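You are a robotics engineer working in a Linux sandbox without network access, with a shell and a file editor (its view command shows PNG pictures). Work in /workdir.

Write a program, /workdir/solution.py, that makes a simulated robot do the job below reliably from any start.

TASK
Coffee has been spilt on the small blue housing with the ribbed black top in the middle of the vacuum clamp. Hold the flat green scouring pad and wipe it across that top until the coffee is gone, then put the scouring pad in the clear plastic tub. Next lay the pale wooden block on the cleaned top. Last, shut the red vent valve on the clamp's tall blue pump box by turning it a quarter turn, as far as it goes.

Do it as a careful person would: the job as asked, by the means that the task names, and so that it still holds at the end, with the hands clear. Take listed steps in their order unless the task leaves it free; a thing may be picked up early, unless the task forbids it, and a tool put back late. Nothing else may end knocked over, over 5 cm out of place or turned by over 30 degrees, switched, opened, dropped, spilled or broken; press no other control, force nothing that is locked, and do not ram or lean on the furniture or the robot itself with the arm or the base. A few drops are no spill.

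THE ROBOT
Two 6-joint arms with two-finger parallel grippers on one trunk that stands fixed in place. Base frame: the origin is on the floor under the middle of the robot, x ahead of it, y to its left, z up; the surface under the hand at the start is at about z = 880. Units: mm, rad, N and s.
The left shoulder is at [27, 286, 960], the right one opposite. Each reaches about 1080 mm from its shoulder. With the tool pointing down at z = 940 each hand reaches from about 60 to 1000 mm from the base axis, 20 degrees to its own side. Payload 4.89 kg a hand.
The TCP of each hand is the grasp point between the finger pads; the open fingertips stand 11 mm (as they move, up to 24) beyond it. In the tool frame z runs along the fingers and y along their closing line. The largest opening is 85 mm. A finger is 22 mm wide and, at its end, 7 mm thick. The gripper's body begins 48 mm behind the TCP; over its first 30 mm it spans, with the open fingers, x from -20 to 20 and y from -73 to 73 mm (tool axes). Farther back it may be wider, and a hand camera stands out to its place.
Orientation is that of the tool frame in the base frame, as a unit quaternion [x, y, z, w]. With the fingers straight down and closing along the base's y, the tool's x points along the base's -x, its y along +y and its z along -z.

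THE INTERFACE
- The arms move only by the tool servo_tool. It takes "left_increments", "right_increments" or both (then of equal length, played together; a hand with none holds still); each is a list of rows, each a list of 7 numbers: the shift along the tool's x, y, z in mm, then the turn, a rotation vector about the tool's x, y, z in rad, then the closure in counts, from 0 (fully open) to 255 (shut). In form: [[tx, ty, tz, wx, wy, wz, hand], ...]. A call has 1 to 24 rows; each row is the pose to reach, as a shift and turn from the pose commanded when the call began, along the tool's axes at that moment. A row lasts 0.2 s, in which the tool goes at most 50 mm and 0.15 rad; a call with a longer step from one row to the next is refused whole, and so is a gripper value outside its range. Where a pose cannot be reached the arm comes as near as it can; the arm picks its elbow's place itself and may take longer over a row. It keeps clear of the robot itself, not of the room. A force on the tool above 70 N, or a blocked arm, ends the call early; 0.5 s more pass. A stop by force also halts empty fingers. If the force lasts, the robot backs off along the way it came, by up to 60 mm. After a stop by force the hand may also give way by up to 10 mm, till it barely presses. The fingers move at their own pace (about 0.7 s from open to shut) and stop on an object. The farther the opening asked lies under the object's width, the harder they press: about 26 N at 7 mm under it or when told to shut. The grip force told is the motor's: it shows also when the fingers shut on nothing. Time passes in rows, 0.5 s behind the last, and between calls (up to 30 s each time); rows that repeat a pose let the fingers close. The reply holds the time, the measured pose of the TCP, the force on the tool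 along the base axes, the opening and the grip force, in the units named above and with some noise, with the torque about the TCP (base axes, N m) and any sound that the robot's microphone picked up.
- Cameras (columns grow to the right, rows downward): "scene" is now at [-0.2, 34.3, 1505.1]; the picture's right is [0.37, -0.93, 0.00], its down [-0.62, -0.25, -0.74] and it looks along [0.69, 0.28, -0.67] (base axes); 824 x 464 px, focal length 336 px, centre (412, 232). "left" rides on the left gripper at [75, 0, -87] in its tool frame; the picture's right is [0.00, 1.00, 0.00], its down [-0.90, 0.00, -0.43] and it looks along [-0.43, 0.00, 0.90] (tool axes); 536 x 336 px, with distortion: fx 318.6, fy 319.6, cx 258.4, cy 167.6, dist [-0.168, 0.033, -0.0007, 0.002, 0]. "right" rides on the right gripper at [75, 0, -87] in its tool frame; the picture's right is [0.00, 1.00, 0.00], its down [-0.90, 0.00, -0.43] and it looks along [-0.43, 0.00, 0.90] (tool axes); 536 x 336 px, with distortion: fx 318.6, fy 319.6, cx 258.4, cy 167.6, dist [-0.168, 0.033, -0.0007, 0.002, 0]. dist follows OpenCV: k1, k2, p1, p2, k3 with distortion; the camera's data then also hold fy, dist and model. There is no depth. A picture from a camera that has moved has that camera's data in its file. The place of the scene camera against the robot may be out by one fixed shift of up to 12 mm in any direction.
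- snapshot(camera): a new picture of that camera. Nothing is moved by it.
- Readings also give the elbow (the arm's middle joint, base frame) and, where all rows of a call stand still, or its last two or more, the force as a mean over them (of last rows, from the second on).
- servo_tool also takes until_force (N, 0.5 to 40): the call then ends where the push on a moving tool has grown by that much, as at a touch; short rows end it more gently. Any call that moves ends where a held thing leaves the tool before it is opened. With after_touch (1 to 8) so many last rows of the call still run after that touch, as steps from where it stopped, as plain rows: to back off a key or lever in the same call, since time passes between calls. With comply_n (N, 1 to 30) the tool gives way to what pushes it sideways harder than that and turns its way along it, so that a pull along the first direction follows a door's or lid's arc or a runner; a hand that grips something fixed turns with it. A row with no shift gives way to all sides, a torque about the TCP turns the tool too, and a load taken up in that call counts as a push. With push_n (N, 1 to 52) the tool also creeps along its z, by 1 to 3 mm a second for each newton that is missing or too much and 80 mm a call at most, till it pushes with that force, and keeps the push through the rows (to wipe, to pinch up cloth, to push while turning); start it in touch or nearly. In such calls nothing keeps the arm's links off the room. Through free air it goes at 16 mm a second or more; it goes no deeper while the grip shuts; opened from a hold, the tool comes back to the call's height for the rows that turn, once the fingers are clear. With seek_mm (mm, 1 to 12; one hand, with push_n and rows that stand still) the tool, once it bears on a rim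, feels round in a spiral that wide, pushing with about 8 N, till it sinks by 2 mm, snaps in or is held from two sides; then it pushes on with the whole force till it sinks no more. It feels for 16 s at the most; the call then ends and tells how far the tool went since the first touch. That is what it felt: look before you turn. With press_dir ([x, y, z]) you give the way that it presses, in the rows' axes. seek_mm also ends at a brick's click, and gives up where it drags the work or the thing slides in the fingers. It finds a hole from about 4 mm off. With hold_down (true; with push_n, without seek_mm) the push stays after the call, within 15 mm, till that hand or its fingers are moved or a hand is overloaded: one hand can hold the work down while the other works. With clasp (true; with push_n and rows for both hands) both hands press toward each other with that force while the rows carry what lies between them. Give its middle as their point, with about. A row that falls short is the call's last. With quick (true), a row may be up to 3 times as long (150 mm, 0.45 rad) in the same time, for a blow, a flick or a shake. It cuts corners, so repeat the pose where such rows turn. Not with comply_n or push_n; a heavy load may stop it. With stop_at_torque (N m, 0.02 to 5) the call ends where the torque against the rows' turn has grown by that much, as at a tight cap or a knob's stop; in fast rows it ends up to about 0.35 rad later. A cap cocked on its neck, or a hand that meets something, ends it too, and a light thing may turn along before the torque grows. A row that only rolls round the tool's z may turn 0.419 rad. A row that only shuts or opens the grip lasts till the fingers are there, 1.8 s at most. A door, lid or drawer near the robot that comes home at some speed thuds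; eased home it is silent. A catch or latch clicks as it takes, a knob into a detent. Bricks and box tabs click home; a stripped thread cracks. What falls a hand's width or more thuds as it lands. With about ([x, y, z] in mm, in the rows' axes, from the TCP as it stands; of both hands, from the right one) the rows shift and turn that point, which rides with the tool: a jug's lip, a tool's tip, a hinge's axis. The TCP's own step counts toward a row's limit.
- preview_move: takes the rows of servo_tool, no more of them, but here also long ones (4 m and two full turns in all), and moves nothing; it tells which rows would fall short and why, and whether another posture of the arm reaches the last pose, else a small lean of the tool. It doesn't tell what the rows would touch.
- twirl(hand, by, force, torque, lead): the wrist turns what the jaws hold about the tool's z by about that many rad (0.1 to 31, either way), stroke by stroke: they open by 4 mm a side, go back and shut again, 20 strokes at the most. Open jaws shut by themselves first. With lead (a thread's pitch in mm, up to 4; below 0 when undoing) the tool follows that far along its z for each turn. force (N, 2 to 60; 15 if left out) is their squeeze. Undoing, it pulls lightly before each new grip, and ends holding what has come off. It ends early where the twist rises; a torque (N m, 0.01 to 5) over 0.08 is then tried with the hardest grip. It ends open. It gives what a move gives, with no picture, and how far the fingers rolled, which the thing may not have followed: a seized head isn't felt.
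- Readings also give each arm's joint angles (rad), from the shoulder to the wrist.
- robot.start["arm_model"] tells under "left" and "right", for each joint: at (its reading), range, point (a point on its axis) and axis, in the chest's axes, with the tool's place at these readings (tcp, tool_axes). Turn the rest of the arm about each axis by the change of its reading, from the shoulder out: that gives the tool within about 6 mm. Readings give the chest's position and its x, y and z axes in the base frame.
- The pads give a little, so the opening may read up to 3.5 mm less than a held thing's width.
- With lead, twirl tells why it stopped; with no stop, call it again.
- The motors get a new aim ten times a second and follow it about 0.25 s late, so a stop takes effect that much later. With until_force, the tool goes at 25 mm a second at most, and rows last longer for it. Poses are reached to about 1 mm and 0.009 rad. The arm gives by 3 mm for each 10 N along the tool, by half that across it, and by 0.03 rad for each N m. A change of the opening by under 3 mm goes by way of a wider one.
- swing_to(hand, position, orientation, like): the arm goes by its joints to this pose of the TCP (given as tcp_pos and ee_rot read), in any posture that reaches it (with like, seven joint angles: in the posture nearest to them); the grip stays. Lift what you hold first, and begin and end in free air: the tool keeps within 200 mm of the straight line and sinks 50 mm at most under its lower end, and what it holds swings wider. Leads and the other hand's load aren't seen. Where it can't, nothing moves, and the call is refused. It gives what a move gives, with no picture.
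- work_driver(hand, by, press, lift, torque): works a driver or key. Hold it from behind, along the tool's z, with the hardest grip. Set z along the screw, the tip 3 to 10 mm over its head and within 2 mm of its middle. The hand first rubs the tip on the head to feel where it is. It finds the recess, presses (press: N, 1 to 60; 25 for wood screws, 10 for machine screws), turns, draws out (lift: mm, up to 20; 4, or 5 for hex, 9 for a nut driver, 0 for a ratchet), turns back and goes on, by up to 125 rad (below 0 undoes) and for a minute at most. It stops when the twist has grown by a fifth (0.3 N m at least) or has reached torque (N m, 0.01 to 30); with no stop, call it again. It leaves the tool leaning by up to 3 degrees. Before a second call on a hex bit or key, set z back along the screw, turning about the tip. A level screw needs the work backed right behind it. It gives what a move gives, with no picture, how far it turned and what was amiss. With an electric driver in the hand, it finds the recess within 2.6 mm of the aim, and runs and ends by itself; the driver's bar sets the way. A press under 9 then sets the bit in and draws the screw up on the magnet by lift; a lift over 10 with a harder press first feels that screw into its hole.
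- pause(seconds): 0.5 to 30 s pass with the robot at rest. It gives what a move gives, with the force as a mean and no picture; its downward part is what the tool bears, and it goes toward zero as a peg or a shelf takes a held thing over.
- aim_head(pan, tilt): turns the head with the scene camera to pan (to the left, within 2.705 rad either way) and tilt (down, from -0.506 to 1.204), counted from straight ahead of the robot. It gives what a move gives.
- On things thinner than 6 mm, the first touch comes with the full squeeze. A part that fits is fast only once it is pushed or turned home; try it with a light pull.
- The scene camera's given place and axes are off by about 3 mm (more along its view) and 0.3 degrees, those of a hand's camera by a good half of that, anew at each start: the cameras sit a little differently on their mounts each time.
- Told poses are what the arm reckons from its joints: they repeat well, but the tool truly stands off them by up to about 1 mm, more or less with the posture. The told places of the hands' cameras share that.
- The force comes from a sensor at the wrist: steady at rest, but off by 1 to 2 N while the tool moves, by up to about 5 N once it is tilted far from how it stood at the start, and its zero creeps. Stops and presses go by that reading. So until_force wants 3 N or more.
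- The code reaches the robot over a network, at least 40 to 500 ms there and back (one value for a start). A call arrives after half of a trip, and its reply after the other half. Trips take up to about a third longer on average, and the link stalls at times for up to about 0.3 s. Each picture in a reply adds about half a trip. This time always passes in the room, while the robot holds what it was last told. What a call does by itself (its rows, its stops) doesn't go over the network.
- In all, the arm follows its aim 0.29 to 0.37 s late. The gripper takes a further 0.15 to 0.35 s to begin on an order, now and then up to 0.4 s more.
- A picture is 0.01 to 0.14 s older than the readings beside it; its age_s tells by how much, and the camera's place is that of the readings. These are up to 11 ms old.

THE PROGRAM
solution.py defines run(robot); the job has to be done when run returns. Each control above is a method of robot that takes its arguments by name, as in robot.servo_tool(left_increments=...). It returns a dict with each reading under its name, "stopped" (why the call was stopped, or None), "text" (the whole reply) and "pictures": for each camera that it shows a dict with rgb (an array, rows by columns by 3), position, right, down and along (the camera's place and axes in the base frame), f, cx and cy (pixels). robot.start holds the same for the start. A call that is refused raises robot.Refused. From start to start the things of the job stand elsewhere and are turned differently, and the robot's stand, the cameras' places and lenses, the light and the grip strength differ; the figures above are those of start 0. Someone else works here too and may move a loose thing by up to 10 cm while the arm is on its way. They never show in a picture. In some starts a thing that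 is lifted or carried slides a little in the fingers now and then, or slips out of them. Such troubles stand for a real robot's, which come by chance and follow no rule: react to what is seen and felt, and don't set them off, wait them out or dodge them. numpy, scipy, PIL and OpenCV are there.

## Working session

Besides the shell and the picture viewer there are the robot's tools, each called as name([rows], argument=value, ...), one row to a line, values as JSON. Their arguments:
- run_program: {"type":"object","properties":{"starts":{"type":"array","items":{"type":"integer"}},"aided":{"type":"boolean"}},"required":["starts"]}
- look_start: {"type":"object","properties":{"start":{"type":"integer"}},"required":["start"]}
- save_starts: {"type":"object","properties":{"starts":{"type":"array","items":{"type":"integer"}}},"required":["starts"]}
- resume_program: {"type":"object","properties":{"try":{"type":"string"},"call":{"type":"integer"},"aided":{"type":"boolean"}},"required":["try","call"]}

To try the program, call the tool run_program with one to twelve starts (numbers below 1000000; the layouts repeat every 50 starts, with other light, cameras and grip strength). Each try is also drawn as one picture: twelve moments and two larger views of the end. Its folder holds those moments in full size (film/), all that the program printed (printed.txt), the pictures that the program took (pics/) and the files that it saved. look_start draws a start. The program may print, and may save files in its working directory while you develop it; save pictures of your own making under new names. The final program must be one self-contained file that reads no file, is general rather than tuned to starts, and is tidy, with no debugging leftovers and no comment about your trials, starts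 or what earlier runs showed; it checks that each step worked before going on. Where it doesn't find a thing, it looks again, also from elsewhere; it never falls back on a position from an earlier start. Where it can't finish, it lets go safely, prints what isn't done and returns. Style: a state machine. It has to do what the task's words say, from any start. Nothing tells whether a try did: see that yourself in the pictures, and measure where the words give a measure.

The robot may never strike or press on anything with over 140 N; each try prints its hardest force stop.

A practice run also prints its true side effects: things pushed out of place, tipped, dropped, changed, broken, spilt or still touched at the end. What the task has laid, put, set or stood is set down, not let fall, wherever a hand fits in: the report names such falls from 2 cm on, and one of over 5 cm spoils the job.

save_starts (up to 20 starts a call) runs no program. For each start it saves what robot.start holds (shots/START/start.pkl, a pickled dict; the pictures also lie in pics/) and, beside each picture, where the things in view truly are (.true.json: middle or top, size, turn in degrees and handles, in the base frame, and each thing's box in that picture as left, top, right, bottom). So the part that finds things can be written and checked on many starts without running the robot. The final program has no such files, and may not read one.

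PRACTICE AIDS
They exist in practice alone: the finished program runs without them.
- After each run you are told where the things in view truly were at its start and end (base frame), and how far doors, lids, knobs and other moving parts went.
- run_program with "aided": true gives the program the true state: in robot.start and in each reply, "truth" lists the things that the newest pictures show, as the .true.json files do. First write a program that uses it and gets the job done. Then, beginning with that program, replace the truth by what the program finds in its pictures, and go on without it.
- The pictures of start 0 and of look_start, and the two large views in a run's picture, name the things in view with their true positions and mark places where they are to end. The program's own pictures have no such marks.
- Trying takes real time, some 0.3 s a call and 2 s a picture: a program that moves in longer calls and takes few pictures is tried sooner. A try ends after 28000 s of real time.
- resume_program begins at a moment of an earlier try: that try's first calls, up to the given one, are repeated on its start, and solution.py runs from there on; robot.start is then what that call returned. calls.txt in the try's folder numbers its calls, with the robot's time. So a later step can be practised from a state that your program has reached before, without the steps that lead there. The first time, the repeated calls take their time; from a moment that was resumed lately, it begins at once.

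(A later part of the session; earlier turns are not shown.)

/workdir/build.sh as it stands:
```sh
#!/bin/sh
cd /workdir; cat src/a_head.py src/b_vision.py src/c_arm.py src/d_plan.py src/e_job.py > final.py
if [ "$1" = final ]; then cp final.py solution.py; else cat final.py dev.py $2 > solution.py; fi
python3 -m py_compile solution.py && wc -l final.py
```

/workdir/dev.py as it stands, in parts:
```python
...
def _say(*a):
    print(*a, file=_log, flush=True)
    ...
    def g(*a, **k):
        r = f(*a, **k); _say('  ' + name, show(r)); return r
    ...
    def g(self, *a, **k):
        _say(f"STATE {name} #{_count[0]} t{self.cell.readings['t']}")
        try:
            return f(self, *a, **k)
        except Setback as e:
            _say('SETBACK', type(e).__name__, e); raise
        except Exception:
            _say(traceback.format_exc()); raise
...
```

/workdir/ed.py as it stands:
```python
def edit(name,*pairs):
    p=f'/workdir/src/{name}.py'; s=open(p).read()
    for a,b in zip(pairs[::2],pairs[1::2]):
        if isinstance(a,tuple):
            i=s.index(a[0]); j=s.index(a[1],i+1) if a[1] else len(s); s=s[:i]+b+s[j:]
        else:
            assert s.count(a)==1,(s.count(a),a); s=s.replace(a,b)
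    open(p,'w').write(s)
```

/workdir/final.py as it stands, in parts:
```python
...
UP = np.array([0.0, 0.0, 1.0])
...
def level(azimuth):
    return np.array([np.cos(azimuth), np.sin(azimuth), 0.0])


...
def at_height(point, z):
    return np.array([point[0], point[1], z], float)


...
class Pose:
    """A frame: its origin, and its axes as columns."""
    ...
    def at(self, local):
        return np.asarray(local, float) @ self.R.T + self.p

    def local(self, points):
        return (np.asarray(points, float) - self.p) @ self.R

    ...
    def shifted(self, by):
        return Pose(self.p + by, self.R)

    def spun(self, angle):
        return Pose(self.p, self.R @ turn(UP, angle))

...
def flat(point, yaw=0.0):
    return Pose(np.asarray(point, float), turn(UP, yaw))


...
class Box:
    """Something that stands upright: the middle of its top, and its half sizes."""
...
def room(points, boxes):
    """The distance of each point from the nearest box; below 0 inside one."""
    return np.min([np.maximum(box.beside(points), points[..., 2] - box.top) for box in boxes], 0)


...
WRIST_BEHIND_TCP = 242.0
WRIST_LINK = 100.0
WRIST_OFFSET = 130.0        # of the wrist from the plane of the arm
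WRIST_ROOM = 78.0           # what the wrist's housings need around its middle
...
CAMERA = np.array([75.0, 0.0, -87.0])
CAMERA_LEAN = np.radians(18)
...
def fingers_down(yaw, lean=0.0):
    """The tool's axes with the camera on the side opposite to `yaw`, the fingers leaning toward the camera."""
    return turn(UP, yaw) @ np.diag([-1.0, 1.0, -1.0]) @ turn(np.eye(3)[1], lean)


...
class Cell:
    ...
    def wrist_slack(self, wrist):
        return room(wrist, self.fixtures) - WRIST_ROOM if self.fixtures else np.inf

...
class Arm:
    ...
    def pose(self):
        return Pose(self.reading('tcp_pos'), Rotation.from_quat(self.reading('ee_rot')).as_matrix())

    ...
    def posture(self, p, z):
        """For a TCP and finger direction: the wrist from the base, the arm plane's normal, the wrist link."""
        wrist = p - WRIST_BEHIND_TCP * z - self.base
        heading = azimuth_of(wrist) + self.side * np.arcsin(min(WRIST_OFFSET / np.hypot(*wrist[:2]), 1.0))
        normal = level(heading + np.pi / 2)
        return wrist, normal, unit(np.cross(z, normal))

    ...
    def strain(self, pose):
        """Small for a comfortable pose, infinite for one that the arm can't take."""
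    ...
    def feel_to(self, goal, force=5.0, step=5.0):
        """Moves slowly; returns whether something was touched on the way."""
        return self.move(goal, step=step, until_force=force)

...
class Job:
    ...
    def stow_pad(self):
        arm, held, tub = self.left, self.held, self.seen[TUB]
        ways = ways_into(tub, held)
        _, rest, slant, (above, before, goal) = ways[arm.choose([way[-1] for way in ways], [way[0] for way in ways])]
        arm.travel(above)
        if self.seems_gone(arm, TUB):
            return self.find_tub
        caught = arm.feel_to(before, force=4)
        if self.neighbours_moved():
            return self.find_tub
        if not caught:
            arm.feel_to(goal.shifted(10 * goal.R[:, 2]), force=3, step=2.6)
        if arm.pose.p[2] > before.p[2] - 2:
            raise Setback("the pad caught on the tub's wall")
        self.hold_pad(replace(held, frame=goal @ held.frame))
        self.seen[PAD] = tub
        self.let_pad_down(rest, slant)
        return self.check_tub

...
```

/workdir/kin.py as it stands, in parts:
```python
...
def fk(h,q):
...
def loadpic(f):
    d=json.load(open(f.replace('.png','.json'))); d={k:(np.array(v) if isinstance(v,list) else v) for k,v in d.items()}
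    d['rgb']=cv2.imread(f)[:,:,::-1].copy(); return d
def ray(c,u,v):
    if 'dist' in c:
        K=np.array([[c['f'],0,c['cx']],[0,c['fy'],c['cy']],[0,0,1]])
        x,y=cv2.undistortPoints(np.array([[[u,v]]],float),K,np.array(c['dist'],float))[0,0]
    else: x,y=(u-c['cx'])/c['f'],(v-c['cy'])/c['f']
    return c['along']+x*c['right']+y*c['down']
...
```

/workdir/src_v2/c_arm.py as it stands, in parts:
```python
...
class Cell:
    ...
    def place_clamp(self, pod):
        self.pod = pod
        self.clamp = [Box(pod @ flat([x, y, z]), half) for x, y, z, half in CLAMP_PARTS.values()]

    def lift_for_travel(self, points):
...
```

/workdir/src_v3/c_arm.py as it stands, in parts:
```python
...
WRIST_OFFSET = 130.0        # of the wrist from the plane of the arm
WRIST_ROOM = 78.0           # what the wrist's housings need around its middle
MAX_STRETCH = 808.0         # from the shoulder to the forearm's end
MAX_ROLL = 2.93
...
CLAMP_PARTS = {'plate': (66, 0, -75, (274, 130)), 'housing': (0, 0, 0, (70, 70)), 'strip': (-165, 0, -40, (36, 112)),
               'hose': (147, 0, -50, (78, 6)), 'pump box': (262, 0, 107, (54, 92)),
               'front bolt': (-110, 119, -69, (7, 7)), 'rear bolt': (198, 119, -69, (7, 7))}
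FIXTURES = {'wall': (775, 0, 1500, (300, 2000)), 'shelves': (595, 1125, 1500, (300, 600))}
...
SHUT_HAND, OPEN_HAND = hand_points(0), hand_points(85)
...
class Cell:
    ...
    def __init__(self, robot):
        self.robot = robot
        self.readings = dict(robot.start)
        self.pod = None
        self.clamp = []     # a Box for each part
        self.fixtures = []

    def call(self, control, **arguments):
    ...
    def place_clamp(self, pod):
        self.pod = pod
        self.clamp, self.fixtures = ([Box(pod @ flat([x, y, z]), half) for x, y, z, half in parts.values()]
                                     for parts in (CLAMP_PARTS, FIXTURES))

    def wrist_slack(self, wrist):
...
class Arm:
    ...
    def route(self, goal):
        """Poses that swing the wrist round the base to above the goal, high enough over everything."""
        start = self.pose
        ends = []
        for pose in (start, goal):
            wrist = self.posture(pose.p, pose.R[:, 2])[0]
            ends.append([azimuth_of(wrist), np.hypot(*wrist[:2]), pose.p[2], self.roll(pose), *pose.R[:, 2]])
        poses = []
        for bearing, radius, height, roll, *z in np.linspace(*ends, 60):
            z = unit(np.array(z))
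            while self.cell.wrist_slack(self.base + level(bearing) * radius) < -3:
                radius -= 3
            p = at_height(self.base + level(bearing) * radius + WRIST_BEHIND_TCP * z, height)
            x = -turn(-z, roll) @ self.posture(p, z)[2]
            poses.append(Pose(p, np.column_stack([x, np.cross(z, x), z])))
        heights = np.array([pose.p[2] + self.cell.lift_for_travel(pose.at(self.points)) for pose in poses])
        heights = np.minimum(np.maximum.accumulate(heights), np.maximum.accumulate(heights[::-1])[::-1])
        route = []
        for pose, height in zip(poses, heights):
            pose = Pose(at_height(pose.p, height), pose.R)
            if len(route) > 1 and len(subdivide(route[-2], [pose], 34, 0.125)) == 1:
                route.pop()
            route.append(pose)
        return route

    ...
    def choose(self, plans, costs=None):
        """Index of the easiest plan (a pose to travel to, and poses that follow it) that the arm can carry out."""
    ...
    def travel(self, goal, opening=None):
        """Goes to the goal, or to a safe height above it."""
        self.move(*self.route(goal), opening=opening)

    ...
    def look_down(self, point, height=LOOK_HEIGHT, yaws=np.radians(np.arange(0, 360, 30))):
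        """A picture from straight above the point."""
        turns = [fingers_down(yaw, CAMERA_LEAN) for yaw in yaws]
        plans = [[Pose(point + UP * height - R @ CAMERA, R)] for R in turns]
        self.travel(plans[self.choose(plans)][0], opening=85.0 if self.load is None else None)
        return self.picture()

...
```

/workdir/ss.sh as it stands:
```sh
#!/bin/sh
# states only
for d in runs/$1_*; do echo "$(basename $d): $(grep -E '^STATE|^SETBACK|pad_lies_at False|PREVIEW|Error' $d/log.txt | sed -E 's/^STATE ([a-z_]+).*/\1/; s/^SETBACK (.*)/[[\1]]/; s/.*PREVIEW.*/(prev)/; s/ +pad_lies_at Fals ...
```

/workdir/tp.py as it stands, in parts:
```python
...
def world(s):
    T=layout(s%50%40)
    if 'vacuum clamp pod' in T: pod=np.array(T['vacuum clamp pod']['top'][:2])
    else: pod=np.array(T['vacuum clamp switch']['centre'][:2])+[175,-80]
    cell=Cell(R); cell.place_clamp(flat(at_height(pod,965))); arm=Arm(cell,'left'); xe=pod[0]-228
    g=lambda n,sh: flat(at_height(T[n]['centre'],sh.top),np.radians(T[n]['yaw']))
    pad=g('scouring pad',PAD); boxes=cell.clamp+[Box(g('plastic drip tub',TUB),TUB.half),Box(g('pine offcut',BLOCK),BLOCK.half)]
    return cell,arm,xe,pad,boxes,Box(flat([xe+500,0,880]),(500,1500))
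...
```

View /workdir/pics/m.png

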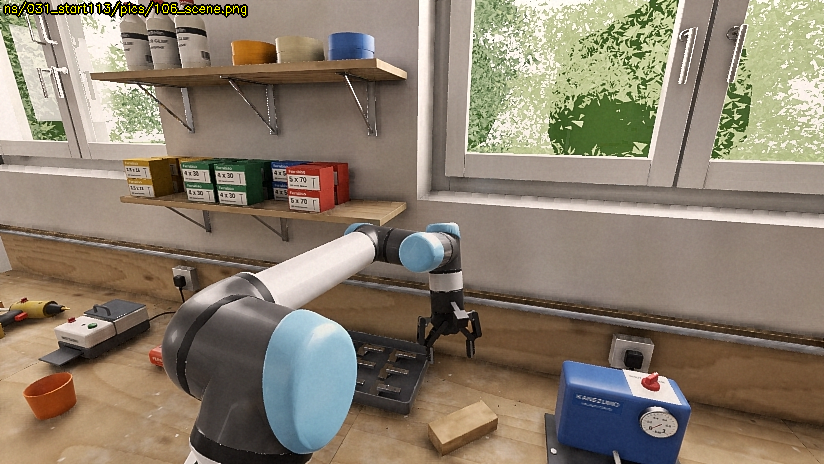

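```bash
cd /workdir && cat > t10.py <<'EOF'
from kin import *
import glob
np.set_printoptions(precision=1,suppress=True)
P,R,pts,axs=fk('left',[0.15,0.602,0,0.979,1.335,1.377,0.663])
print(P);print(pts);print(axs.round(2))
c=loadpic('runs/031_start113/pics/106_scene.png'); print(c['position'])
# shelf corners: front right (385,221), back right (407,203)
for name,(u,v) in {'front right top':(385,220),'front right bottom':(385,226),'back right top':(407,203),'front left':(121,199),'upper front right':(377,59),'upper back right':(407,72)}.items():
    d=ray(c,u,v)
    print(name,[(c['position']+d*(x-c['position'][0])/d[0]) for x in (733,753,933)])
EOF
python3 t10.py; ls runs/030_start113/pics | grep left.json | tr '\n' ' '
```

```text
[ 697.2  141.  1051.5]
[[  60.   420.   960. ]
 [  39.4  283.6  960. ]
 [  39.4  283.6  960. ]
 [ 296.9  377.1 1310.2]
 [ 684.5  318.4 1306.3]
 [ 665.6  192.9 1306.3]
 [ 734.9  163.  1186.8]]
[[ 0.   0.  -1. ]
 [ 0.1  1.   0. ]
 [ 0.   0.   0. ]
 [ 0.1  1.   0. ]
 [-0.1 -1.  -0. ]
 [ 1.  -0.1 -0.2]
 [ 0.3  0.1  0.9]]
[  14.1   30.9 1548.8]
front right top [array([ 733. ,  318.3, 1338.6]), array([ 753. ,  326.3, 1332.8]), array([ 933. ,  398.3, 1280.1])]
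front right bottom [array([ 733. ,  318.7, 1324.3]), array([ 753. ,  326.7, 1318. ]), array([ 933. ,  398.7, 1261.8])]
back right top [array([ 733. ,  265.1, 1381.8]), array([ 753. ,  271.6, 1377.2]), array([ 933. ,  330.3, 1335.4])]
front left [array([ 733. , 1159.9, 1335.5]), array([ 753. , 1191.3, 1329.6]), array([ 933. , 1474. , 1276.2])]
upper front right [array([ 733. ,  327.3, 1673.8]), array([ 753. ,  335.6, 1677.3]), array([ 933. ,  409.8, 1708.6])]
upper back right [array([ 733. ,  263.9, 1647.4]), array([ 753. ,  270.4, 1650.1]), array([ 933. ,  328.8, 1674.8])]
000_left.json 018_left.json 022_left.json 025_left.json 029_left.json 032_left.json 039_left.json 043_left.json 049_left.json 054_left.json 088_left.json 100_left.json 106_left.json 110_left.json 
```

```bash
cd /workdir && python3 -c "
import cv2
i=cv2.imread('runs/031_start113/pics/106_scene.png')[170:330,260:520]
cv2.imwrite('pics/m.png',cv2.resize(i,None,fx=3.5,fy=3.5,interpolation=cv2.INTER_CUBIC))"
```

```text
(no output)
```

View /workdir/pics/m.png

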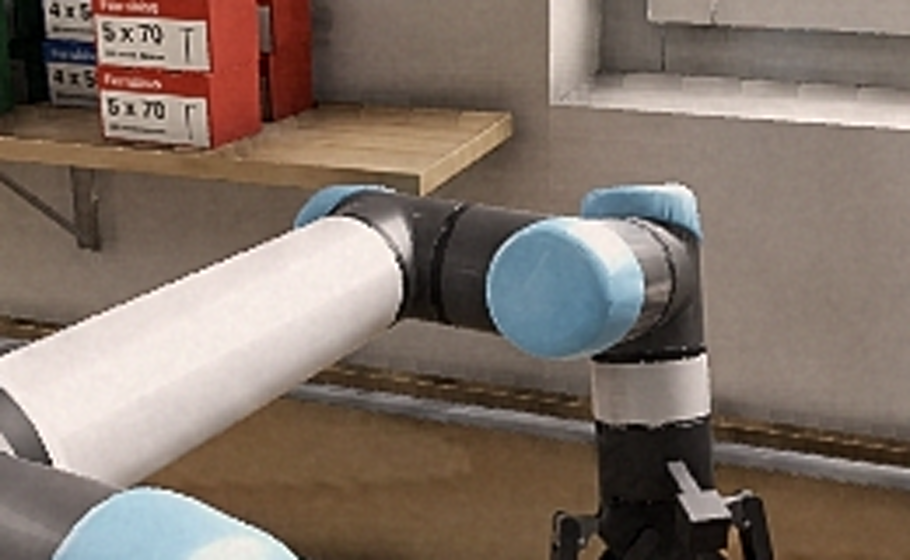

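```bash
cd /workdir && cat t9.py && cat layouts.py | head -20 && python3 t9.py 2>&1 | tail -8 && python3 - <<'EOF'
from ed import edit
edit('c_arm', "'shelves': (595, 1125, 1500, (300, 600))", "'shelves': (575, 1135, 1500, (300, 600))",
'''    def wrist_slack(self, wrist):
        return room(wrist, self.fixtures) - WRIST_ROOM if self.fixtures else np.inf

''', '',
'''    def roll(self, pose):
''', '''    def wall_slack(self, p, z):
        """How much nearer to the wall and its shelves the wrist and the forearm's end may come."""
        wrist, normal, link = self.posture(p, z)
        joints = self.base + np.array([wrist, wrist - WRIST_LINK * link + self.side * WRIST_OFFSET * normal])
        return room(joints, self.cell.fixtures).min() - WRIST_ROOM if self.cell.fixtures else np.inf

    def roll(self, pose):
''',
"self.cell.wrist_slack(wrist + self.base)])", "self.wall_slack(pose.p, pose.R[:, 2])])",
'''            while self.cell.wrist_slack(self.base + level(bearing) * radius) < -3:
                radius -= 3
            p = at_height(self.base + level(bearing) * radius + WRIST_BEHIND_TCP * z, height)
''', '''            p = at_height(self.base + level(bearing) * radius + WRIST_BEHIND_TCP * z, height)
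            while self.wall_slack(p, z) < -3:
                p -= 3 * level(bearing)
''')
EOF
./build.sh dev && python3 t9.py 2>&1 | tail -8
```

```text
from tp import *
from collections import Counter
C=Counter(); rng=np.random.default_rng(0)
for s in range(40):
    cell,arm,xe,pad,boxes,bench=world(s)
    for k in range(6):
        tub=boxes[-2].pose.shifted(level(rng.uniform(0,7))*(90 if k else 0))
        if tub.p[0]<xe+70: continue
        for d,w,z in ((50,75,38),(75,50,60)):
            held=Edge(Pose(np.array([rng.uniform(-25,25),4.5,z]),np.array([[0,1,0],[0,0,1],[1,0,0.]])),d,w)
            W=ways_into(tub,held); c=[w[0]+2*max(map(arm.strain,w[-1])) for w in W]
            r=round(np.degrees(W[np.argmin(c)][2])) if np.isfinite(min(c)) else None
            C[k>0,d,r]+=1
            if r is None: print(s,k,d,tub.p.round(),np.degrees(tub.yaw).round())
print(C)
import json,glob,numpy as np,pickle
def layout(s):
    T={}
    for f in glob.glob(f'/workdir/shots/{s}/pics/*.true.json'):
        d=json.load(open(f))
        for t in (d if isinstance(d,list) else d.get('things',d)):
            T[t['name']]=t
    return T
if __name__=='__main__':
    import cv2
    ims=[]
    for s in range(40):
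        T=layout(s)
        im=np.full((260,330,3),255,np.uint8)
        if 'vacuum clamp pod' in T: pod=np.array(T['vacuum clamp pod']['top'][:2])
        elif 'vacuum clamp switch' in T: pod=np.array(T['vacuum clamp switch']['centre'][:2])+[175,-80]
        else: pod=np.array(T['vacuum clamp vent valve']['centre'][:2])-[265,-50]
        px=lambda p:(int((850-p[1])/4),int((1040-p[0])/4))
        def box(c,a,b,yaw,col):
            R=np.array([[np.cos(yaw),-np.sin(yaw)],[np.sin(yaw),np.cos(yaw)]])
Counter({(True, 50, 50): 190, (True, 75, 24): 172, (False, 50, 50): 40, (False, 75, 24): 35, (True, 75, 36): 15, (False, 75, 36): 4, (True, 75, 48): 3, (False, 75, 48): 1})
1501 final.py
Counter({(True, 50, 50): 190, (True, 75, 24): 167, (False, 50, 50): 40, (False, 75, 24): 34, (True, 75, 36): 19, (False, 75, 36): 5, (True, 75, 48): 4, (False, 75, 48): 1})
```

```bash
cd /workdir && python3 - <<'EOF'
from ed import edit
edit('e_job', '''        if not caught:
            arm.feel_to(goal.shifted(10 * goal.R[:, 2]), force=3, step=2.6)
''', '''        for force in (3, 5):        # an early touch may be only the tub's wall
            if not caught and arm.pose.p[2] > goal.p[2] + 10:
                arm.feel_to(goal.shifted(10 * goal.R[:, 2]), force=force, step=2.6)
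''')
EOF
cat > e23.py <<'EOF'

import os
_rank = 1 + os.urandom(1)[0] % 2
_ways = ways_into
def ways_into(tub, held):
    want = (24, 36, 48)[_rank] if held.is_end else 62
    _say('  FORCED slant', want)
    return [(w[0] + 20 * (round(np.degrees(w[2])) != want), *w[1:]) for w in _ways(tub, held)]
EOF
./build.sh dev e23.py
cat > t11.py <<'EOF'
from tp import *
from collections import Counter
C=Counter(); rng=np.random.default_rng(0)
for s in range(40):
    cell,arm,xe,pad,boxes,bench=world(s)
    right=Arm(cell,'right')
    for k in range(13):
        d=level(k*np.pi/6)*(100 if k else 0)
        for name,pose in (('tub',boxes[-2].pose),('block',boxes[-1].pose),('pad',pad)):
            pose=pose.shifted(d)
            if pose.p[0]<xe+40 or pose.p[0]>cell.pod.p[0]+420 or room(pose.p-UP*100,cell.clamp)<30: continue
            l,r=(np.linalg.norm(a.base-pose.p) for a in (arm,right)); a=arm if l<max(r,700) else right
            n=sum(np.isfinite(a.strain(Pose(pose.p+UP*240-R@CAMERA,R))) for R in (fingers_down(y,CAMERA_LEAN) for y in np.radians(np.arange(0,360,30))))
            C[name,'look',n>0]+=1
            if not n: print(s,k,name,'no look',(pose.p-cell.pod.p).round())
            if name=='block':
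                n=sum(np.isfinite(max(a.strain(g),a.strain(g.shifted(80*UP)))) for g in (pose@Pose(np.array([sh,0,-10.]),fingers_down(y,le)) for y,le,sh in product((0,np.pi),(0,-.3,.3),(0,-20,20,-45,45))))
                C[name,'grip',n>0]+=1
                if not n: print(s,k,name,'no grip',(pose.p-cell.pod.p).round())
print(C)
EOF
python3 t11.py | tail -30
```

```text
1502 final.py
21 1 block no grip [355. 334. -49.]
21 12 block no grip [368. 284. -49.]
29 1 block no look [405. 426. -49.]
29 1 block no grip [405. 426. -49.]
29 3 block no grip [318. 476. -49.]
29 11 block no grip [405. 326. -49.]
29 12 block no look [418. 376. -49.]
29 12 block no grip [418. 376. -49.]
31 1 block no look [392. 426. -49.]
31 1 block no grip [392. 426. -49.]
31 2 block no grip [355. 463. -49.]
31 11 block no grip [392. 326. -49.]
31 12 block no look [405. 376. -49.]
31 12 block no grip [405. 376. -49.]
33 11 block no grip [312. 233. -49.]
39 1 block no grip [367. 320. -49.]
Counter({('tub', 'look', np.True_): 503, ('block', 'look', np.True_): 482, ('block', 'grip', np.True_): 474, ('pad', 'look', np.True_): 393, ('block', 'grip', np.False_): 12, ('block', 'look', np.False_): 4})
```

run_program(starts=[113,118,119,122,125,129,131,132], aided=true)

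```text
start 113: the program ran to its end; ended at 428 s after 218 calls; force stops 0; side effects: none; picture: runs/032_start113/film.png
truly, at the start (base frame, mm): scouring pad middle [353.0, 120.0, 885.0], turned -28.0 degrees; plastic drip tub middle [434.0, 543.0, 905.0], turned 22.0 degrees; pine offcut middle [659.0, 100.0, 898.0], turned -45.0 degrees; vacuum clamp pod top [458.0, -210.0, 965.0], turned -90.0 degrees; vacuum clamp vent valve middle [723.0, -260.0, 1061.0], turned to 90.0 degrees (shut 0.0, open 90.0); vacuum clamp switch middle [283.0, -130.0, 916.0], slid to 0.0 (shut 0.0, open 14.0)
truly, at the end (base frame, mm): scouring pad middle [449.0, 547.0, 913.0], turned 22.0 degrees; plastic drip tub middle [433.0, 542.0, 905.0], turned 23.0 degrees; pine offcut middle [455.0, -210.0, 983.0], turned 0.0 degrees; vacuum clamp pod top [458.0, -210.0, 965.0], turned -90.0 degrees; vacuum clamp vent valve middle [723.0, -260.0, 1061.0], turned to -0.0 degrees (shut 0.0, open 90.0); bare fibreboard door middle [458.0, -724.0, 925.0], turned -88.0 degrees; bare fibreboard door middle [458.0, -722.0, 907.0], turned -89.0 degrees; cabinet hinge arm middle [712.0, 299.0, 904.0], turned to -0.0 degrees (shut 0.0, open 100.0); bare fibreboard door middle [458.0, -720.0, 889.0], turned -90.0 degrees; cabinet hinge arm middle [712.0, 400.0, 904.0], turned to -0.0 degrees (shut 0.0, open 100.0)
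truly, parts that move: vacuum clamp vent valve turns from 0 (shut) to 90 (open) degrees: 90 at the start, -0 to 90 on the way, -0 at the end; vacuum clamp switch slides from 0 (shut) to 14 (open) mm: 0 at the start, 0 to 0 on the way, 0 at the end; cabinet hinge arm turns from 0 (shut) to 100 (open) degrees: -0 at the start, -0 to -0 on the way, -0 at the end; cabinet hinge arm turns from 0 (shut) to 100 (open) degrees: -0 at the start, -0 to -0 on the way, -0 at the end; cabinet hinge arm turns from 0 (shut) to 100 (open) degrees: -0 at the start, -0 to -0 on the way, -0 at the end; cabinet hinge arm turns from 0 (shut) to 100 (open) degrees: -0 at the start, -0 to -0 on the way, -0 at the end; cabinet hinge arm turns from 0 (shut) to 100 (open) degrees: -0 at the start, -0 to -0 on the way, -0 at the end; cabinet hinge arm turns from 0 (shut) to 100 (open) degrees: -0 at the start, -0 to -0 on the way, -0 at the end
stow_pad: it slipped out of the left hand
lay_block: it slipped out of the left hand
The job is done.

start 118: the program ran to its end; ended at 222 s after 111 calls; force stops 0; side effects: none; picture: runs/032_start118/film.png
truly, at the start (base frame, mm): scouring pad middle [475.0, 64.0, 885.0], turned 178.0 degrees; plastic drip tub middle [520.0, 557.0, 905.0], turned 8.0 degrees; pine offcut middle [491.0, 284.0, 898.0], turned -3.0 degrees; vacuum clamp pod top [508.0, -210.0, 965.0], turned -90.0 degrees; vacuum clamp vent valve middle [773.0, -260.0, 1061.0], turned to 90.0 degrees (shut 0.0, open 90.0); vacuum clamp switch middle [333.0, -130.0, 916.0], slid to 0.0 (shut 0.0, open 14.0)
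truly, at the end (base frame, mm): scouring pad middle [502.0, 554.0, 914.0], turned -171.0 degrees; plastic drip tub middle [521.0, 557.0, 905.0], turned 8.0 degrees; pine offcut middle [507.0, -211.0, 983.0], turned -1.0 degrees; vacuum clamp pod top [508.0, -210.0, 965.0], turned -90.0 degrees; vacuum clamp vent valve middle [773.0, -260.0, 1061.0], turned to -0.0 degrees (shut 0.0, open 90.0); bare fibreboard door middle [508.0, -724.0, 925.0], turned -88.0 degrees; bare fibreboard door middle [508.0, -722.0, 907.0], turned -89.0 degrees
truly, parts that move: vacuum clamp vent valve turns from 0 (shut) to 90 (open) degrees: 90 at the start, -0 to 90 on the way, -0 at the end; vacuum clamp switch slides from 0 (shut) to 14 (open) mm: 0 at the start, 0 to 0 on the way, 0 at the end; cabinet hinge arm turns from 0 (shut) to 100 (open) degrees: -0 at the start, -0 to -0 on the way, -0 at the end; cabinet hinge arm turns from 0 (shut) to 100 (open) degrees: -0 at the start, -0 to -0 on the way, -0 at the end; cabinet hinge arm turns from 0 (shut) to 100 (open) degrees: -0 at the start, -0 to -0 on the way, -0 at the end; cabinet hinge arm turns from 0 (shut) to 100 (open) degrees: -0 at the start, -0 to -0 on the way, -0 at the end; cabinet hinge arm turns from 0 (shut) to 100 (open) degrees: -0 at the start, -0 to -0 on the way, -0 at the end; cabinet hinge arm turns from 0 (shut) to 100 (open) degrees: -0 at the start, -0 to -0 on the way, -0 at the end
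The job is done.

start 119: the program ran to its end; ended at 272 s after 111 calls; force stops 0; side effects: none; picture: runs/032_start119/film.png
truly, at the start (base frame, mm): scouring pad middle [399.0, 164.0, 885.0], turned 34.0 degrees; plastic drip tub middle [492.0, 574.0, 905.0], turned 114.0 degrees; pine offcut middle [660.0, 37.0, 898.0], turned -14.0 degrees; vacuum clamp pod top [558.0, -210.0, 965.0], turned -90.0 degrees; vacuum clamp vent valve middle [823.0, -260.0, 1061.0], turned to 90.0 degrees (shut 0.0, open 90.0); vacuum clamp switch middle [383.0, -130.0, 916.0], slid to 0.0 (shut 0.0, open 14.0); cabinet hinge arm middle [812.0, 299.0, 904.0], turned to -0.0 degrees (shut 0.0, open 100.0); cabinet hinge middle [811.0, 334.0, 891.0], turned -90.0 degrees
truly, at the end (base frame, mm): scouring pad middle [496.0, 556.0, 914.0], turned 116.0 degrees; plastic drip tub middle [487.0, 575.0, 905.0], turned 116.0 degrees; pine offcut middle [559.0, -210.0, 983.0], turned 0.0 degrees; vacuum clamp pod top [558.0, -210.0, 965.0], turned -90.0 degrees; vacuum clamp vent valve middle [823.0, -260.0, 1061.0], turned to -0.0 degrees (shut 0.0, open 90.0); bare fibreboard door middle [558.0, -724.0, 925.0], turned -88.0 degrees
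truly, parts that move: vacuum clamp vent valve turns from 0 (shut) to 90 (open) degrees: 90 at the start, -0 to 90 on the way, -0 at the end; vacuum clamp switch slides from 0 (shut) to 14 (open) mm: 0 at the start, 0 to 0 on the way, 0 at the end; cabinet hinge arm turns from 0 (shut) to 100 (open) degrees: -0 at the start, -0 to -0 on the way, -0 at the end; cabinet hinge arm turns from 0 (shut) to 100 (open) degrees: -0 at the start, -0 to -0 on the way, -0 at the end; cabinet hinge arm turns from 0 (shut) to 100 (open) degrees: -0 at the start, -0 to -0 on the way, -0 at the end; cabinet hinge arm turns from 0 (shut) to 100 (open) degrees: -0 at the start, -0 to -0 on the way, -0 at the end; cabinet hinge arm turns from 0 (shut) to 100 (open) degrees: -0 at the start, -0 to -0 on the way, -0 at the end; cabinet hinge arm turns from 0 (shut) to 100 (open) degrees: -0 at the start, -0 to -0 on the way, -0 at the end
The job is done.

start 122: the program ran to its end; ended at 276 s after 126 calls; force stops 0; side effects: none; picture: runs/032_start122/film.png
truly, at the start (base frame, mm): scouring pad middle [439.0, 262.0, 885.0], turned 104.0 degrees; plastic drip tub middle [322.0, 463.0, 905.0], turned 44.0 degrees; pine offcut middle [689.0, 137.0, 898.0], turned -111.0 degrees; vacuum clamp pod top [458.0, -160.0, 965.0], turned -90.0 degrees; vacuum clamp vent valve middle [723.0, -210.0, 1061.0], turned to 90.0 degrees (shut 0.0, open 90.0); vacuum clamp switch middle [283.0, -80.0, 916.0], slid to 0.0 (shut 0.0, open 14.0)
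truly, at the end (base frame, mm): scouring pad middle [319.0, 463.0, 907.0], turned -135.0 degrees; plastic drip tub middle [321.0, 465.0, 905.0], turned 45.0 degrees; pine offcut middle [458.0, -160.0, 983.0], turned 0.0 degrees; vacuum clamp pod top [458.0, -160.0, 965.0], turned -90.0 degrees; vacuum clamp vent valve middle [723.0, -210.0, 1061.0], turned to 0.0 degrees (shut 0.0, open 90.0); bare fibreboard door middle [458.0, -674.0, 925.0], turned -88.0 degrees; bare fibreboard door middle [458.0, -672.0, 907.0], turned -89.0 degrees; bare fibreboard door middle [458.0, -670.0, 889.0], turned -90.0 degrees; cabinet hinge arm middle [712.0, 349.0, 904.0], turned to -0.0 degrees (shut 0.0, open 100.0)
truly, parts that move: vacuum clamp vent valve turns from 0 (shut) to 90 (open) degrees: 90 at the start, 0 to 90 on the way, 0 at the end; vacuum clamp switch slides from 0 (shut) to 14 (open) mm: 0 at the start, 0 to 0 on the way, 0 at the end; cabinet hinge arm turns from 0 (shut) to 100 (open) degrees: -0 at the start, -0 to -0 on the way, -0 at the end; cabinet hinge arm turns from 0 (shut) to 100 (open) degrees: -0 at the start, -0 to -0 on the way, -0 at the end; cabinet hinge arm turns from 0 (shut) to 100 (open) degrees: -0 at the start, -0 to -0 on the way, -0 at the end; cabinet hinge arm turns from 0 (shut) to 100 (open) degrees: -0 at the start, -0 to -0 on the way, -0 at the end; cabinet hinge arm turns from 0 (shut) to 100 (open) degrees: -0 at the start, -0 to -0 on the way, -0 at the end; cabinet hinge arm turns from 0 (shut) to 100 (open) degrees: -0 at the start, -0 to -0 on the way, -0 at the end
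The job is done.

start 125: the program ran to its end; ended at 260 s after 134 calls; force stops 0; side effects: none; picture: runs/032_start125/film.png
truly, at the start (base frame, mm): scouring pad middle [418.0, 172.0, 885.0], turned 54.0 degrees; plastic drip tub middle [487.0, 457.0, 905.0], turned -173.0 degrees; pine offcut middle [619.0, 212.0, 898.0], turned -48.0 degrees; vacuum clamp pod top [558.0, -210.0, 965.0], turned -90.0 degrees; vacuum clamp vent valve middle [823.0, -260.0, 1061.0], turned to 90.0 degrees (shut 0.0, open 90.0); vacuum clamp switch middle [383.0, -130.0, 916.0], slid to 0.0 (shut 0.0, open 14.0)
truly, at the end (base frame, mm): scouring pad middle [467.0, 454.0, 914.0], turned 7.0 degrees; plastic drip tub middle [487.0, 456.0, 905.0], turned -173.0 degrees; pine offcut middle [558.0, -211.0, 983.0], turned 0.0 degrees; vacuum clamp pod top [558.0, -210.0, 965.0], turned -90.0 degrees; vacuum clamp vent valve middle [823.0, -260.0, 1061.0], turned to -0.0 degrees (shut 0.0, open 90.0); bare fibreboard door middle [558.0, -724.0, 925.0], turned -88.0 degrees
truly, parts that move: vacuum clamp vent valve turns from 0 (shut) to 90 (open) degrees: 90 at the start, -0 to 90 on the way, -0 at the end; vacuum clamp switch slides from 0 (shut) to 14 (open) mm: 0 at the start, 0 to 0 on the way, 0 at the end; cabinet hinge arm turns from 0 (shut) to 100 (open) degrees: -0 at the start, -0 to -0 on the way, -0 at the end; cabinet hinge arm turns from 0 (shut) to 100 (open) degrees: -0 at the start, -0 to -0 on the way, -0 at the end; cabinet hinge arm turns from 0 (shut) to 100 (open) degrees: -0 at the start, -0 to -0 on the way, -0 at the end; cabinet hinge arm turns from 0 (shut) to 100 (open) degrees: -0 at the start, -0 to -0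 on the way, -0 at the end; cabinet hinge arm turns from 0 (shut) to 100 (open) degrees: -0 at the start, -0 to -0 on the way, -0 at the end; cabinet hinge arm turns from 0 (shut) to 100 (open) degrees: -0 at the start, -0 to -0 on the way, -0 at the end
lay_block: it slipped out of the left hand
The job is done.

start 129: the program ran to its end; ended at 245 s after 111 calls; force stops 0; side effects: none; picture: runs/032_start129/film.png
truly, at the start (base frame, mm): scouring pad middle [345.0, 12.0, 885.0], turned 178.0 degrees; plastic drip tub middle [507.0, 506.0, 905.0], turned -90.0 degrees; pine offcut middle [826.0, 116.0, 898.0], turned -174.0 degrees; vacuum clamp pod top [508.0, -260.0, 965.0], turned -90.0 degrees; vacuum clamp vent valve middle [773.0, -310.0, 1061.0], turned to 90.0 degrees (shut 0.0, open 90.0); vacuum clamp switch middle [333.0, -180.0, 916.0], slid to 0.0 (shut 0.0, open 14.0)
truly, at the end (base frame, mm): scouring pad middle [508.0, 490.0, 913.0], turned -90.0 degrees; plastic drip tub middle [508.0, 507.0, 905.0], turned -91.0 degrees; pine offcut middle [509.0, -260.0, 983.0], turned -180.0 degrees; vacuum clamp pod top [508.0, -260.0, 965.0], turned -90.0 degrees; vacuum clamp vent valve middle [773.0, -310.0, 1061.0], turned to -0.0 degrees (shut 0.0, open 90.0)
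truly, parts that move: vacuum clamp vent valve turns from 0 (shut) to 90 (open) degrees: 90 at the start, -0 to 90 on the way, -0 at the end; vacuum clamp switch slides from 0 (shut) to 14 (open) mm: 0 at the start, 0 to 0 on the way, 0 at the end; cabinet hinge arm turns from 0 (shut) to 100 (open) degrees: -0 at the start, -0 to -0 on the way, -0 at the end; cabinet hinge arm turns from 0 (shut) to 100 (open) degrees: -0 at the start, -0 to -0 on the way, -0 at the end; cabinet hinge arm turns from 0 (shut) to 100 (open) degrees: -0 at the start, -0 to -0 on the way, -0 at the end; cabinet hinge arm turns from 0 (shut) to 100 (open) degrees: -0 at the start, -0 to -0 on the way, -0 at the end; cabinet hinge arm turns from 0 (shut) to 100 (open) degrees: -0 at the start, -0 to -0 on the way, -0 at the end; cabinet hinge arm turns from 0 (shut) to 100 (open) degrees: -0 at the start, -0 to -0 on the way, -0 at the end
The job is done.

start 131: the program ran to its end; ended at 291 s after 139 calls; force stops 0; side effects: none; picture: runs/032_start131/film.png
truly, at the start (base frame, mm): scouring pad middle [446.0, 203.0, 885.0], turned 64.0 degrees; plastic drip tub middle [534.0, 545.0, 905.0], turned 83.0 degrees; pine offcut middle [813.0, 116.0, 898.0], turned -7.0 degrees; vacuum clamp pod top [508.0, -260.0, 965.0], turned -90.0 degrees; vacuum clamp vent valve middle [773.0, -310.0, 1061.0], turned to 90.0 degrees (shut 0.0, open 90.0); vacuum clamp switch middle [333.0, -180.0, 916.0], slid to 0.0 (shut 0.0, open 14.0)
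truly, at the end (base frame, mm): scouring pad middle [530.0, 528.0, 914.0], turned 84.0 degrees; plastic drip tub middle [532.0, 546.0, 905.0], turned 84.0 degrees; pine offcut middle [508.0, -260.0, 983.0], turned 0.0 degrees; vacuum clamp pod top [508.0, -260.0, 965.0], turned -90.0 degrees; vacuum clamp vent valve middle [773.0, -310.0, 1061.0], turned to 0.0 degrees (shut 0.0, open 90.0)
truly, parts that move: vacuum clamp vent valve turns from 0 (shut) to 90 (open) degrees: 90 at the start, -0 to 90 on the way, 0 at the end; vacuum clamp switch slides from 0 (shut) to 14 (open) mm: 0 at the start, 0 to 0 on the way, 0 at the end; cabinet hinge arm turns from 0 (shut) to 100 (open) degrees: -0 at the start, -0 to -0 on the way, -0 at the end; cabinet hinge arm turns from 0 (shut) to 100 (open) degrees: -0 at the start, -0 to -0 on the way, -0 at the end; cabinet hinge arm turns from 0 (shut) to 100 (open) degrees: -0 at the start, -0 to -0 on the way, -0 at the end; cabinet hinge arm turns from 0 (shut) to 100 (open) degrees: -0 at the start, -0 to -0 on the way, -0 at the end; cabinet hinge arm turns from 0 (shut) to 100 (open) degrees: -0 at the start, -0 to -0 on the way, -0 at the end; cabinet hinge arm turns from 0 (shut) to 100 (open) degrees: -0 at the start, -0 to -0 on the way, -0 at the end
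lay_block: it slipped out of the left hand
The job is done.

start 132: the program ran to its end; ended at 284 s after 146 calls; force stops 0; side effects: none; picture: runs/032_start132/film.png
truly, at the start (base frame, mm): scouring pad middle [342.0, -1.0, 885.0], turned 51.0 degrees; plastic drip tub middle [561.0, 164.0, 905.0], turned -159.0 degrees; pine offcut middle [722.0, 14.0, 898.0], turned -97.0 degrees; vacuum clamp pod top [508.0, -260.0, 965.0], turned -90.0 degrees; vacuum clamp vent valve middle [773.0, -310.0, 1061.0], turned to 90.0 degrees (shut 0.0, open 90.0); vacuum clamp switch middle [333.0, -180.0, 916.0], slid to 0.0 (shut 0.0, open 14.0)
truly, at the end (base frame, mm): scouring pad middle [544.0, 157.0, 914.0], turned 21.0 degrees; plastic drip tub middle [562.0, 164.0, 905.0], turned -159.0 degrees; pine offcut middle [509.0, -260.0, 983.0], turned -180.0 degrees; vacuum clamp pod top [508.0, -260.0, 965.0], turned -90.0 degrees; vacuum clamp vent valve middle [773.0, -310.0, 1061.0], turned to 0.0 degrees (shut 0.0, open 90.0)
truly, parts that move: vacuum clamp vent valve turns from 0 (shut) to 90 (open) degrees: 90 at the start, -0 to 90 on the way, 0 at the end; vacuum clamp switch slides from 0 (shut) to 14 (open) mm: 0 at the start, 0 to 0 on the way, 0 at the end; cabinet hinge arm turns from 0 (shut) to 100 (open) degrees: -0 at the start, -0 to -0 on the way, -0 at the end; cabinet hinge arm turns from 0 (shut) to 100 (open) degrees: -0 at the start, -0 to -0 on the way, -0 at the end; cabinet hinge arm turns from 0 (shut) to 100 (open) degrees: -0 at the start, -0 to -0 on the way, -0 at the end; cabinet hinge arm turns from 0 (shut) to 100 (open) degrees: -0 at the start, -0 to -0 on the way, -0 at the end; cabinet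 hinge arm turns from 0 (shut) to 100 (open) degrees: -0 at the start, -0 to -0 on the way, -0 at the end; cabinet hinge arm turns from 0 (shut) to 100 (open) degrees: -0 at the start, -0 to -0 on the way, -0 at the end
The job is done.
```

```bash
cd /workdir && ./ss.sh 032 && grep -h FORCED runs/032_*/log.txt | tr '\n' ' ' && rm -rf src_v4 && cp -r src src_v4 && python3 - <<'EOF'
from ed import edit
edit('c_arm',
"FIXTURES = {'wall': (775, 0, 1500, (300, 2000)), 'shelves': (575, 1135, 1500, (300, 600))}\n",
"""WALL_X = 475.0                                  # also from the middle of the ribbed top
SHELF_CORNER = np.array([275.0, 535.0, 355.0])  # the wall's shelves lie beyond it in x, y and z
""",
"        self.fixtures = []\n", "",
'''        self.clamp, self.fixtures = ([Box(pod @ flat([x, y, z]), half) for x, y, z, half in parts.values()]
                                     for parts in (CLAMP_PARTS, FIXTURES))
''', '''        self.clamp = [Box(pod @ flat([x, y, z]), half) for x, y, z, half in CLAMP_PARTS.values()]
''',
('    def wall_slack(self, p, z):', '    def roll(self, pose):'),
'''    def wall_slack(self, pose, under_shelves=True):
        """How much nearer to the wall and its shelves the camera, the wrist and the forearm's end may come."""
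        if self.cell.pod is None:
            return np.inf
        wrist, normal, link = self.posture(pose.p, pose.R[:, 2])
        forearm = wrist - WRIST_LINK * link + self.side * WRIST_OFFSET * normal
        parts = self.cell.pod.local([pose.at(CAMERA), self.base + wrist, self.base + forearm])
        parts += [[CAMERA_ROOM], [WRIST_ROOM], [WRIST_ROOM]]
        return np.minimum(WALL_X - parts[:, 0], (SHELF_CORNER - parts)[:, :3 if under_shelves else 2].max(1)).min()

''',
'''                          self.wall_slack(pose.p, pose.R[:, 2])])
        boxes = self.cell.clamp + self.cell.fixtures
        if slack.min() < 0 or (boxes and room(pose.at(SHUT_HAND), boxes).min() < -15):
            return np.inf
        return float(np.exp(-slack / 25).sum() + 0.03 * roll ** 2)
''', '''                          self.wall_slack(pose)])
        if slack.min() < 0 or (self.cell.clamp and room(pose.at(SHUT_HAND), self.cell.clamp).min() < -15):
            return np.inf
        return float(np.exp(-slack / 25).sum() + 0.03 * roll ** 2 + 3 * (self.wall_slack(pose, under_shelves=False) < 0))
''',
'''            while self.wall_slack(p, z) < -3:
                p -= 3 * level(bearing)
''', '',
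'''            pose = Pose(at_height(pose.p, height), pose.R)
''', '''            pose = Pose(at_height(pose.p, height), pose.R)
            while self.wall_slack(pose) < -3:
                pose = pose.shifted([-3, 0, 0])
''',
'''WRIST_ROOM = 78.0           # what the wrist's housings need around its middle
''', '''WRIST_ROOM = 78.0           # what a wrist joint's housing needs around its middle
CAMERA_ROOM = 25.0
''',
'''        """A picture from straight above the point."""
        turns = [fingers_down(yaw, CAMERA_LEAN) for yaw in yaws]
        plans = [[Pose(point + UP * height - R @ CAMERA, R)] for R in turns]
        self.travel(plans[self.choose(plans)][0], opening=85.0 if self.load is None else None)
''', '''        """A picture from straight above the point or, failing that, from a little before it."""
        turns, shortfalls = [fingers_down(yaw, CAMERA_LEAN) for yaw in yaws], (0, 70)
        plans = [[Pose(point + [-short, 0, height] - R @ CAMERA, R)] for short, R in product(shortfalls, turns)]
        station = plans[self.choose(plans, np.repeat(shortfalls, len(turns)))][0]
        self.travel(station, opening=85.0 if self.load is None else None)
''')
EOF
grep -n "def roll" -B3 -A4 src/c_arm.py; ./build.sh dev && time python3 t11.py | tail && python3 t9.py | tail -3
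```

```text
032_start113: S (moved) (moved) S S T W stow_pad [[SLIP]] nb N S S T TUB B [[SLIP]] B check_block V clear_hands 
032_start118: S T W TUB B check_block V clear_hands 
032_start119: S T W TUB B check_block V clear_hands 
032_start122: S S T W TUB B check_block V clear_hands 
032_start125: S T wipe regrip_pad W TUB B [[SLIP]] B check_block V clear_hands 
032_start129: S T W TUB B check_block V clear_hands 
032_start131: S T W TUB B [[SLIP]] B check_block V clear_hands 
032_start132: S (moved) (moved) S S S T W TUB B check_block V clear_hands 
  FORCED slant 62   FORCED slant 36   FORCED slant 36   FORCED slant 36   FORCED slant 62   FORCED slant 36   FORCED slant 36   FORCED slant 48   FORCED slant 36 140-        parts += [[CAMERA_ROOM], [WRIST_ROOM], [WRIST_ROOM]]
141-        return np.minimum(WALL_X - parts[:, 0], (SHELF_CORNER - parts)[:, :3 if under_shelves else 2].max(1)).min()
142-
143:    def roll(self, pose):
144-        """The last joint's angle."""
145-        link = self.posture(pose.p, pose.R[:, 2])[2]
146-        return float(np.arctan2(-link @ pose.R[:, 1], -link @ pose.R[:, 0]))
147-
1506 final.py
29 1 block no look [405. 426. -49.]
29 12 block no look [418. 376. -49.]
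31 1 block no look [392. 426. -49.]
31 12 block no look [405. 376. -49.]
33 11 block no grip [312. 233. -49.]
Counter({('tub', 'look', np.True_): 503, ('block', 'grip', np.True_): 485, ('block', 'look', np.True_): 482, ('pad', 'look', np.True_): 393, ('block', 'look', np.False_): 4, ('block', 'grip', np.False_): 1})
Counter({(True, 50, 50): 190, (True, 75, 24): 167, (False, 50, 50): 40, (False, 75, 24): 34, (True, 75, 36): 19, (False, 75, 36): 5, (True, 75, 48): 4, (False, 75, 48): 1})
real	0m12.582s
user	0m12.306s
sys	0m0.083s
```

```bash
cd /workdir && cat > t12.py <<'EOF'
from tp import *
for s in range(40):
    cell,arm,xe,pad,boxes,bench=world(s)
    right=Arm(cell,'right'); pose=boxes[-1].pose
    l,r=(np.linalg.norm(a.base-pose.p) for a in (arm,right)); a=arm if l<max(r,700) else right
    if min(l,r)>780:
        ok=[any(np.isfinite(max(a.strain(g),a.strain(g.shifted(80*UP)))) for g in (pose.spun(t)@Pose(np.array([sh,0,-10.]),fingers_down(y,le)) for y,le,sh in product((0,np.pi),(0,-.3,.3),(0,-20,20,-45,45)))) for t in np.radians(np.arange(0,180,10))]
        print(s,pose.p.round(),(pose.p-cell.pod.p).round(),a.name,round(min(l,r)),''.join('#' if o else '.' for o in ok))
cell,arm,xe,pad,boxes,bench=world(33)
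for d in range(860,960,10):
    pose=flat(at_height(arm.base+level(-0.5)*d,916))
    ok=[any(np.isfinite(max(arm.strain(g),arm.strain(g.shifted(80*UP)))) for g in (pose.spun(t)@Pose(np.array([sh,0,-10.]),fingers_down(y,le)) for y,le,sh in product((0,np.pi),(0,-.3,.3),(0,-20,20,-45,45)))) for t in np.radians(np.arange(0,180,10))]
    print(d,''.join('#' if o else '.' for o in ok))
EOF
python3 t12.py
```

```text
2 [845.  88. 916.] [337. 248. -49.] left 853 ##################
3 [759.  52. 916.] [201. 262. -49.] left 791 ##################
5 [796.  58. 916.] [288. 218. -49.] left 821 ##################
10 [773.  57. 916.] [215. 217. -49.] left 801 ##################
12 [790. -76. 916.] [332. 184. -49.] right 808 ##################
21 [826. 124. 916.] [268. 284. -49.] left 822 ##################
27 [811.  50. 916.] [253. 210. -49.] left 838 ##################
29 [826. 116. 916.] [318. 376. -49.] left 825 ##################
31 [813. 116. 916.] [305. 376. -49.] left 813 ##################
33 [783.  23. 916.] [225. 283. -49.] left 826 ##################
39 [788.  10. 916.] [280. 270. -49.] left 837 ##################
860 ##################
870 ##################
880 ######.###########
890 ######..##########
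900 #####...##########
910 #####....#########
920 ####.....#########
930 ####......########
940 ###.......########
950 ###........#######
```

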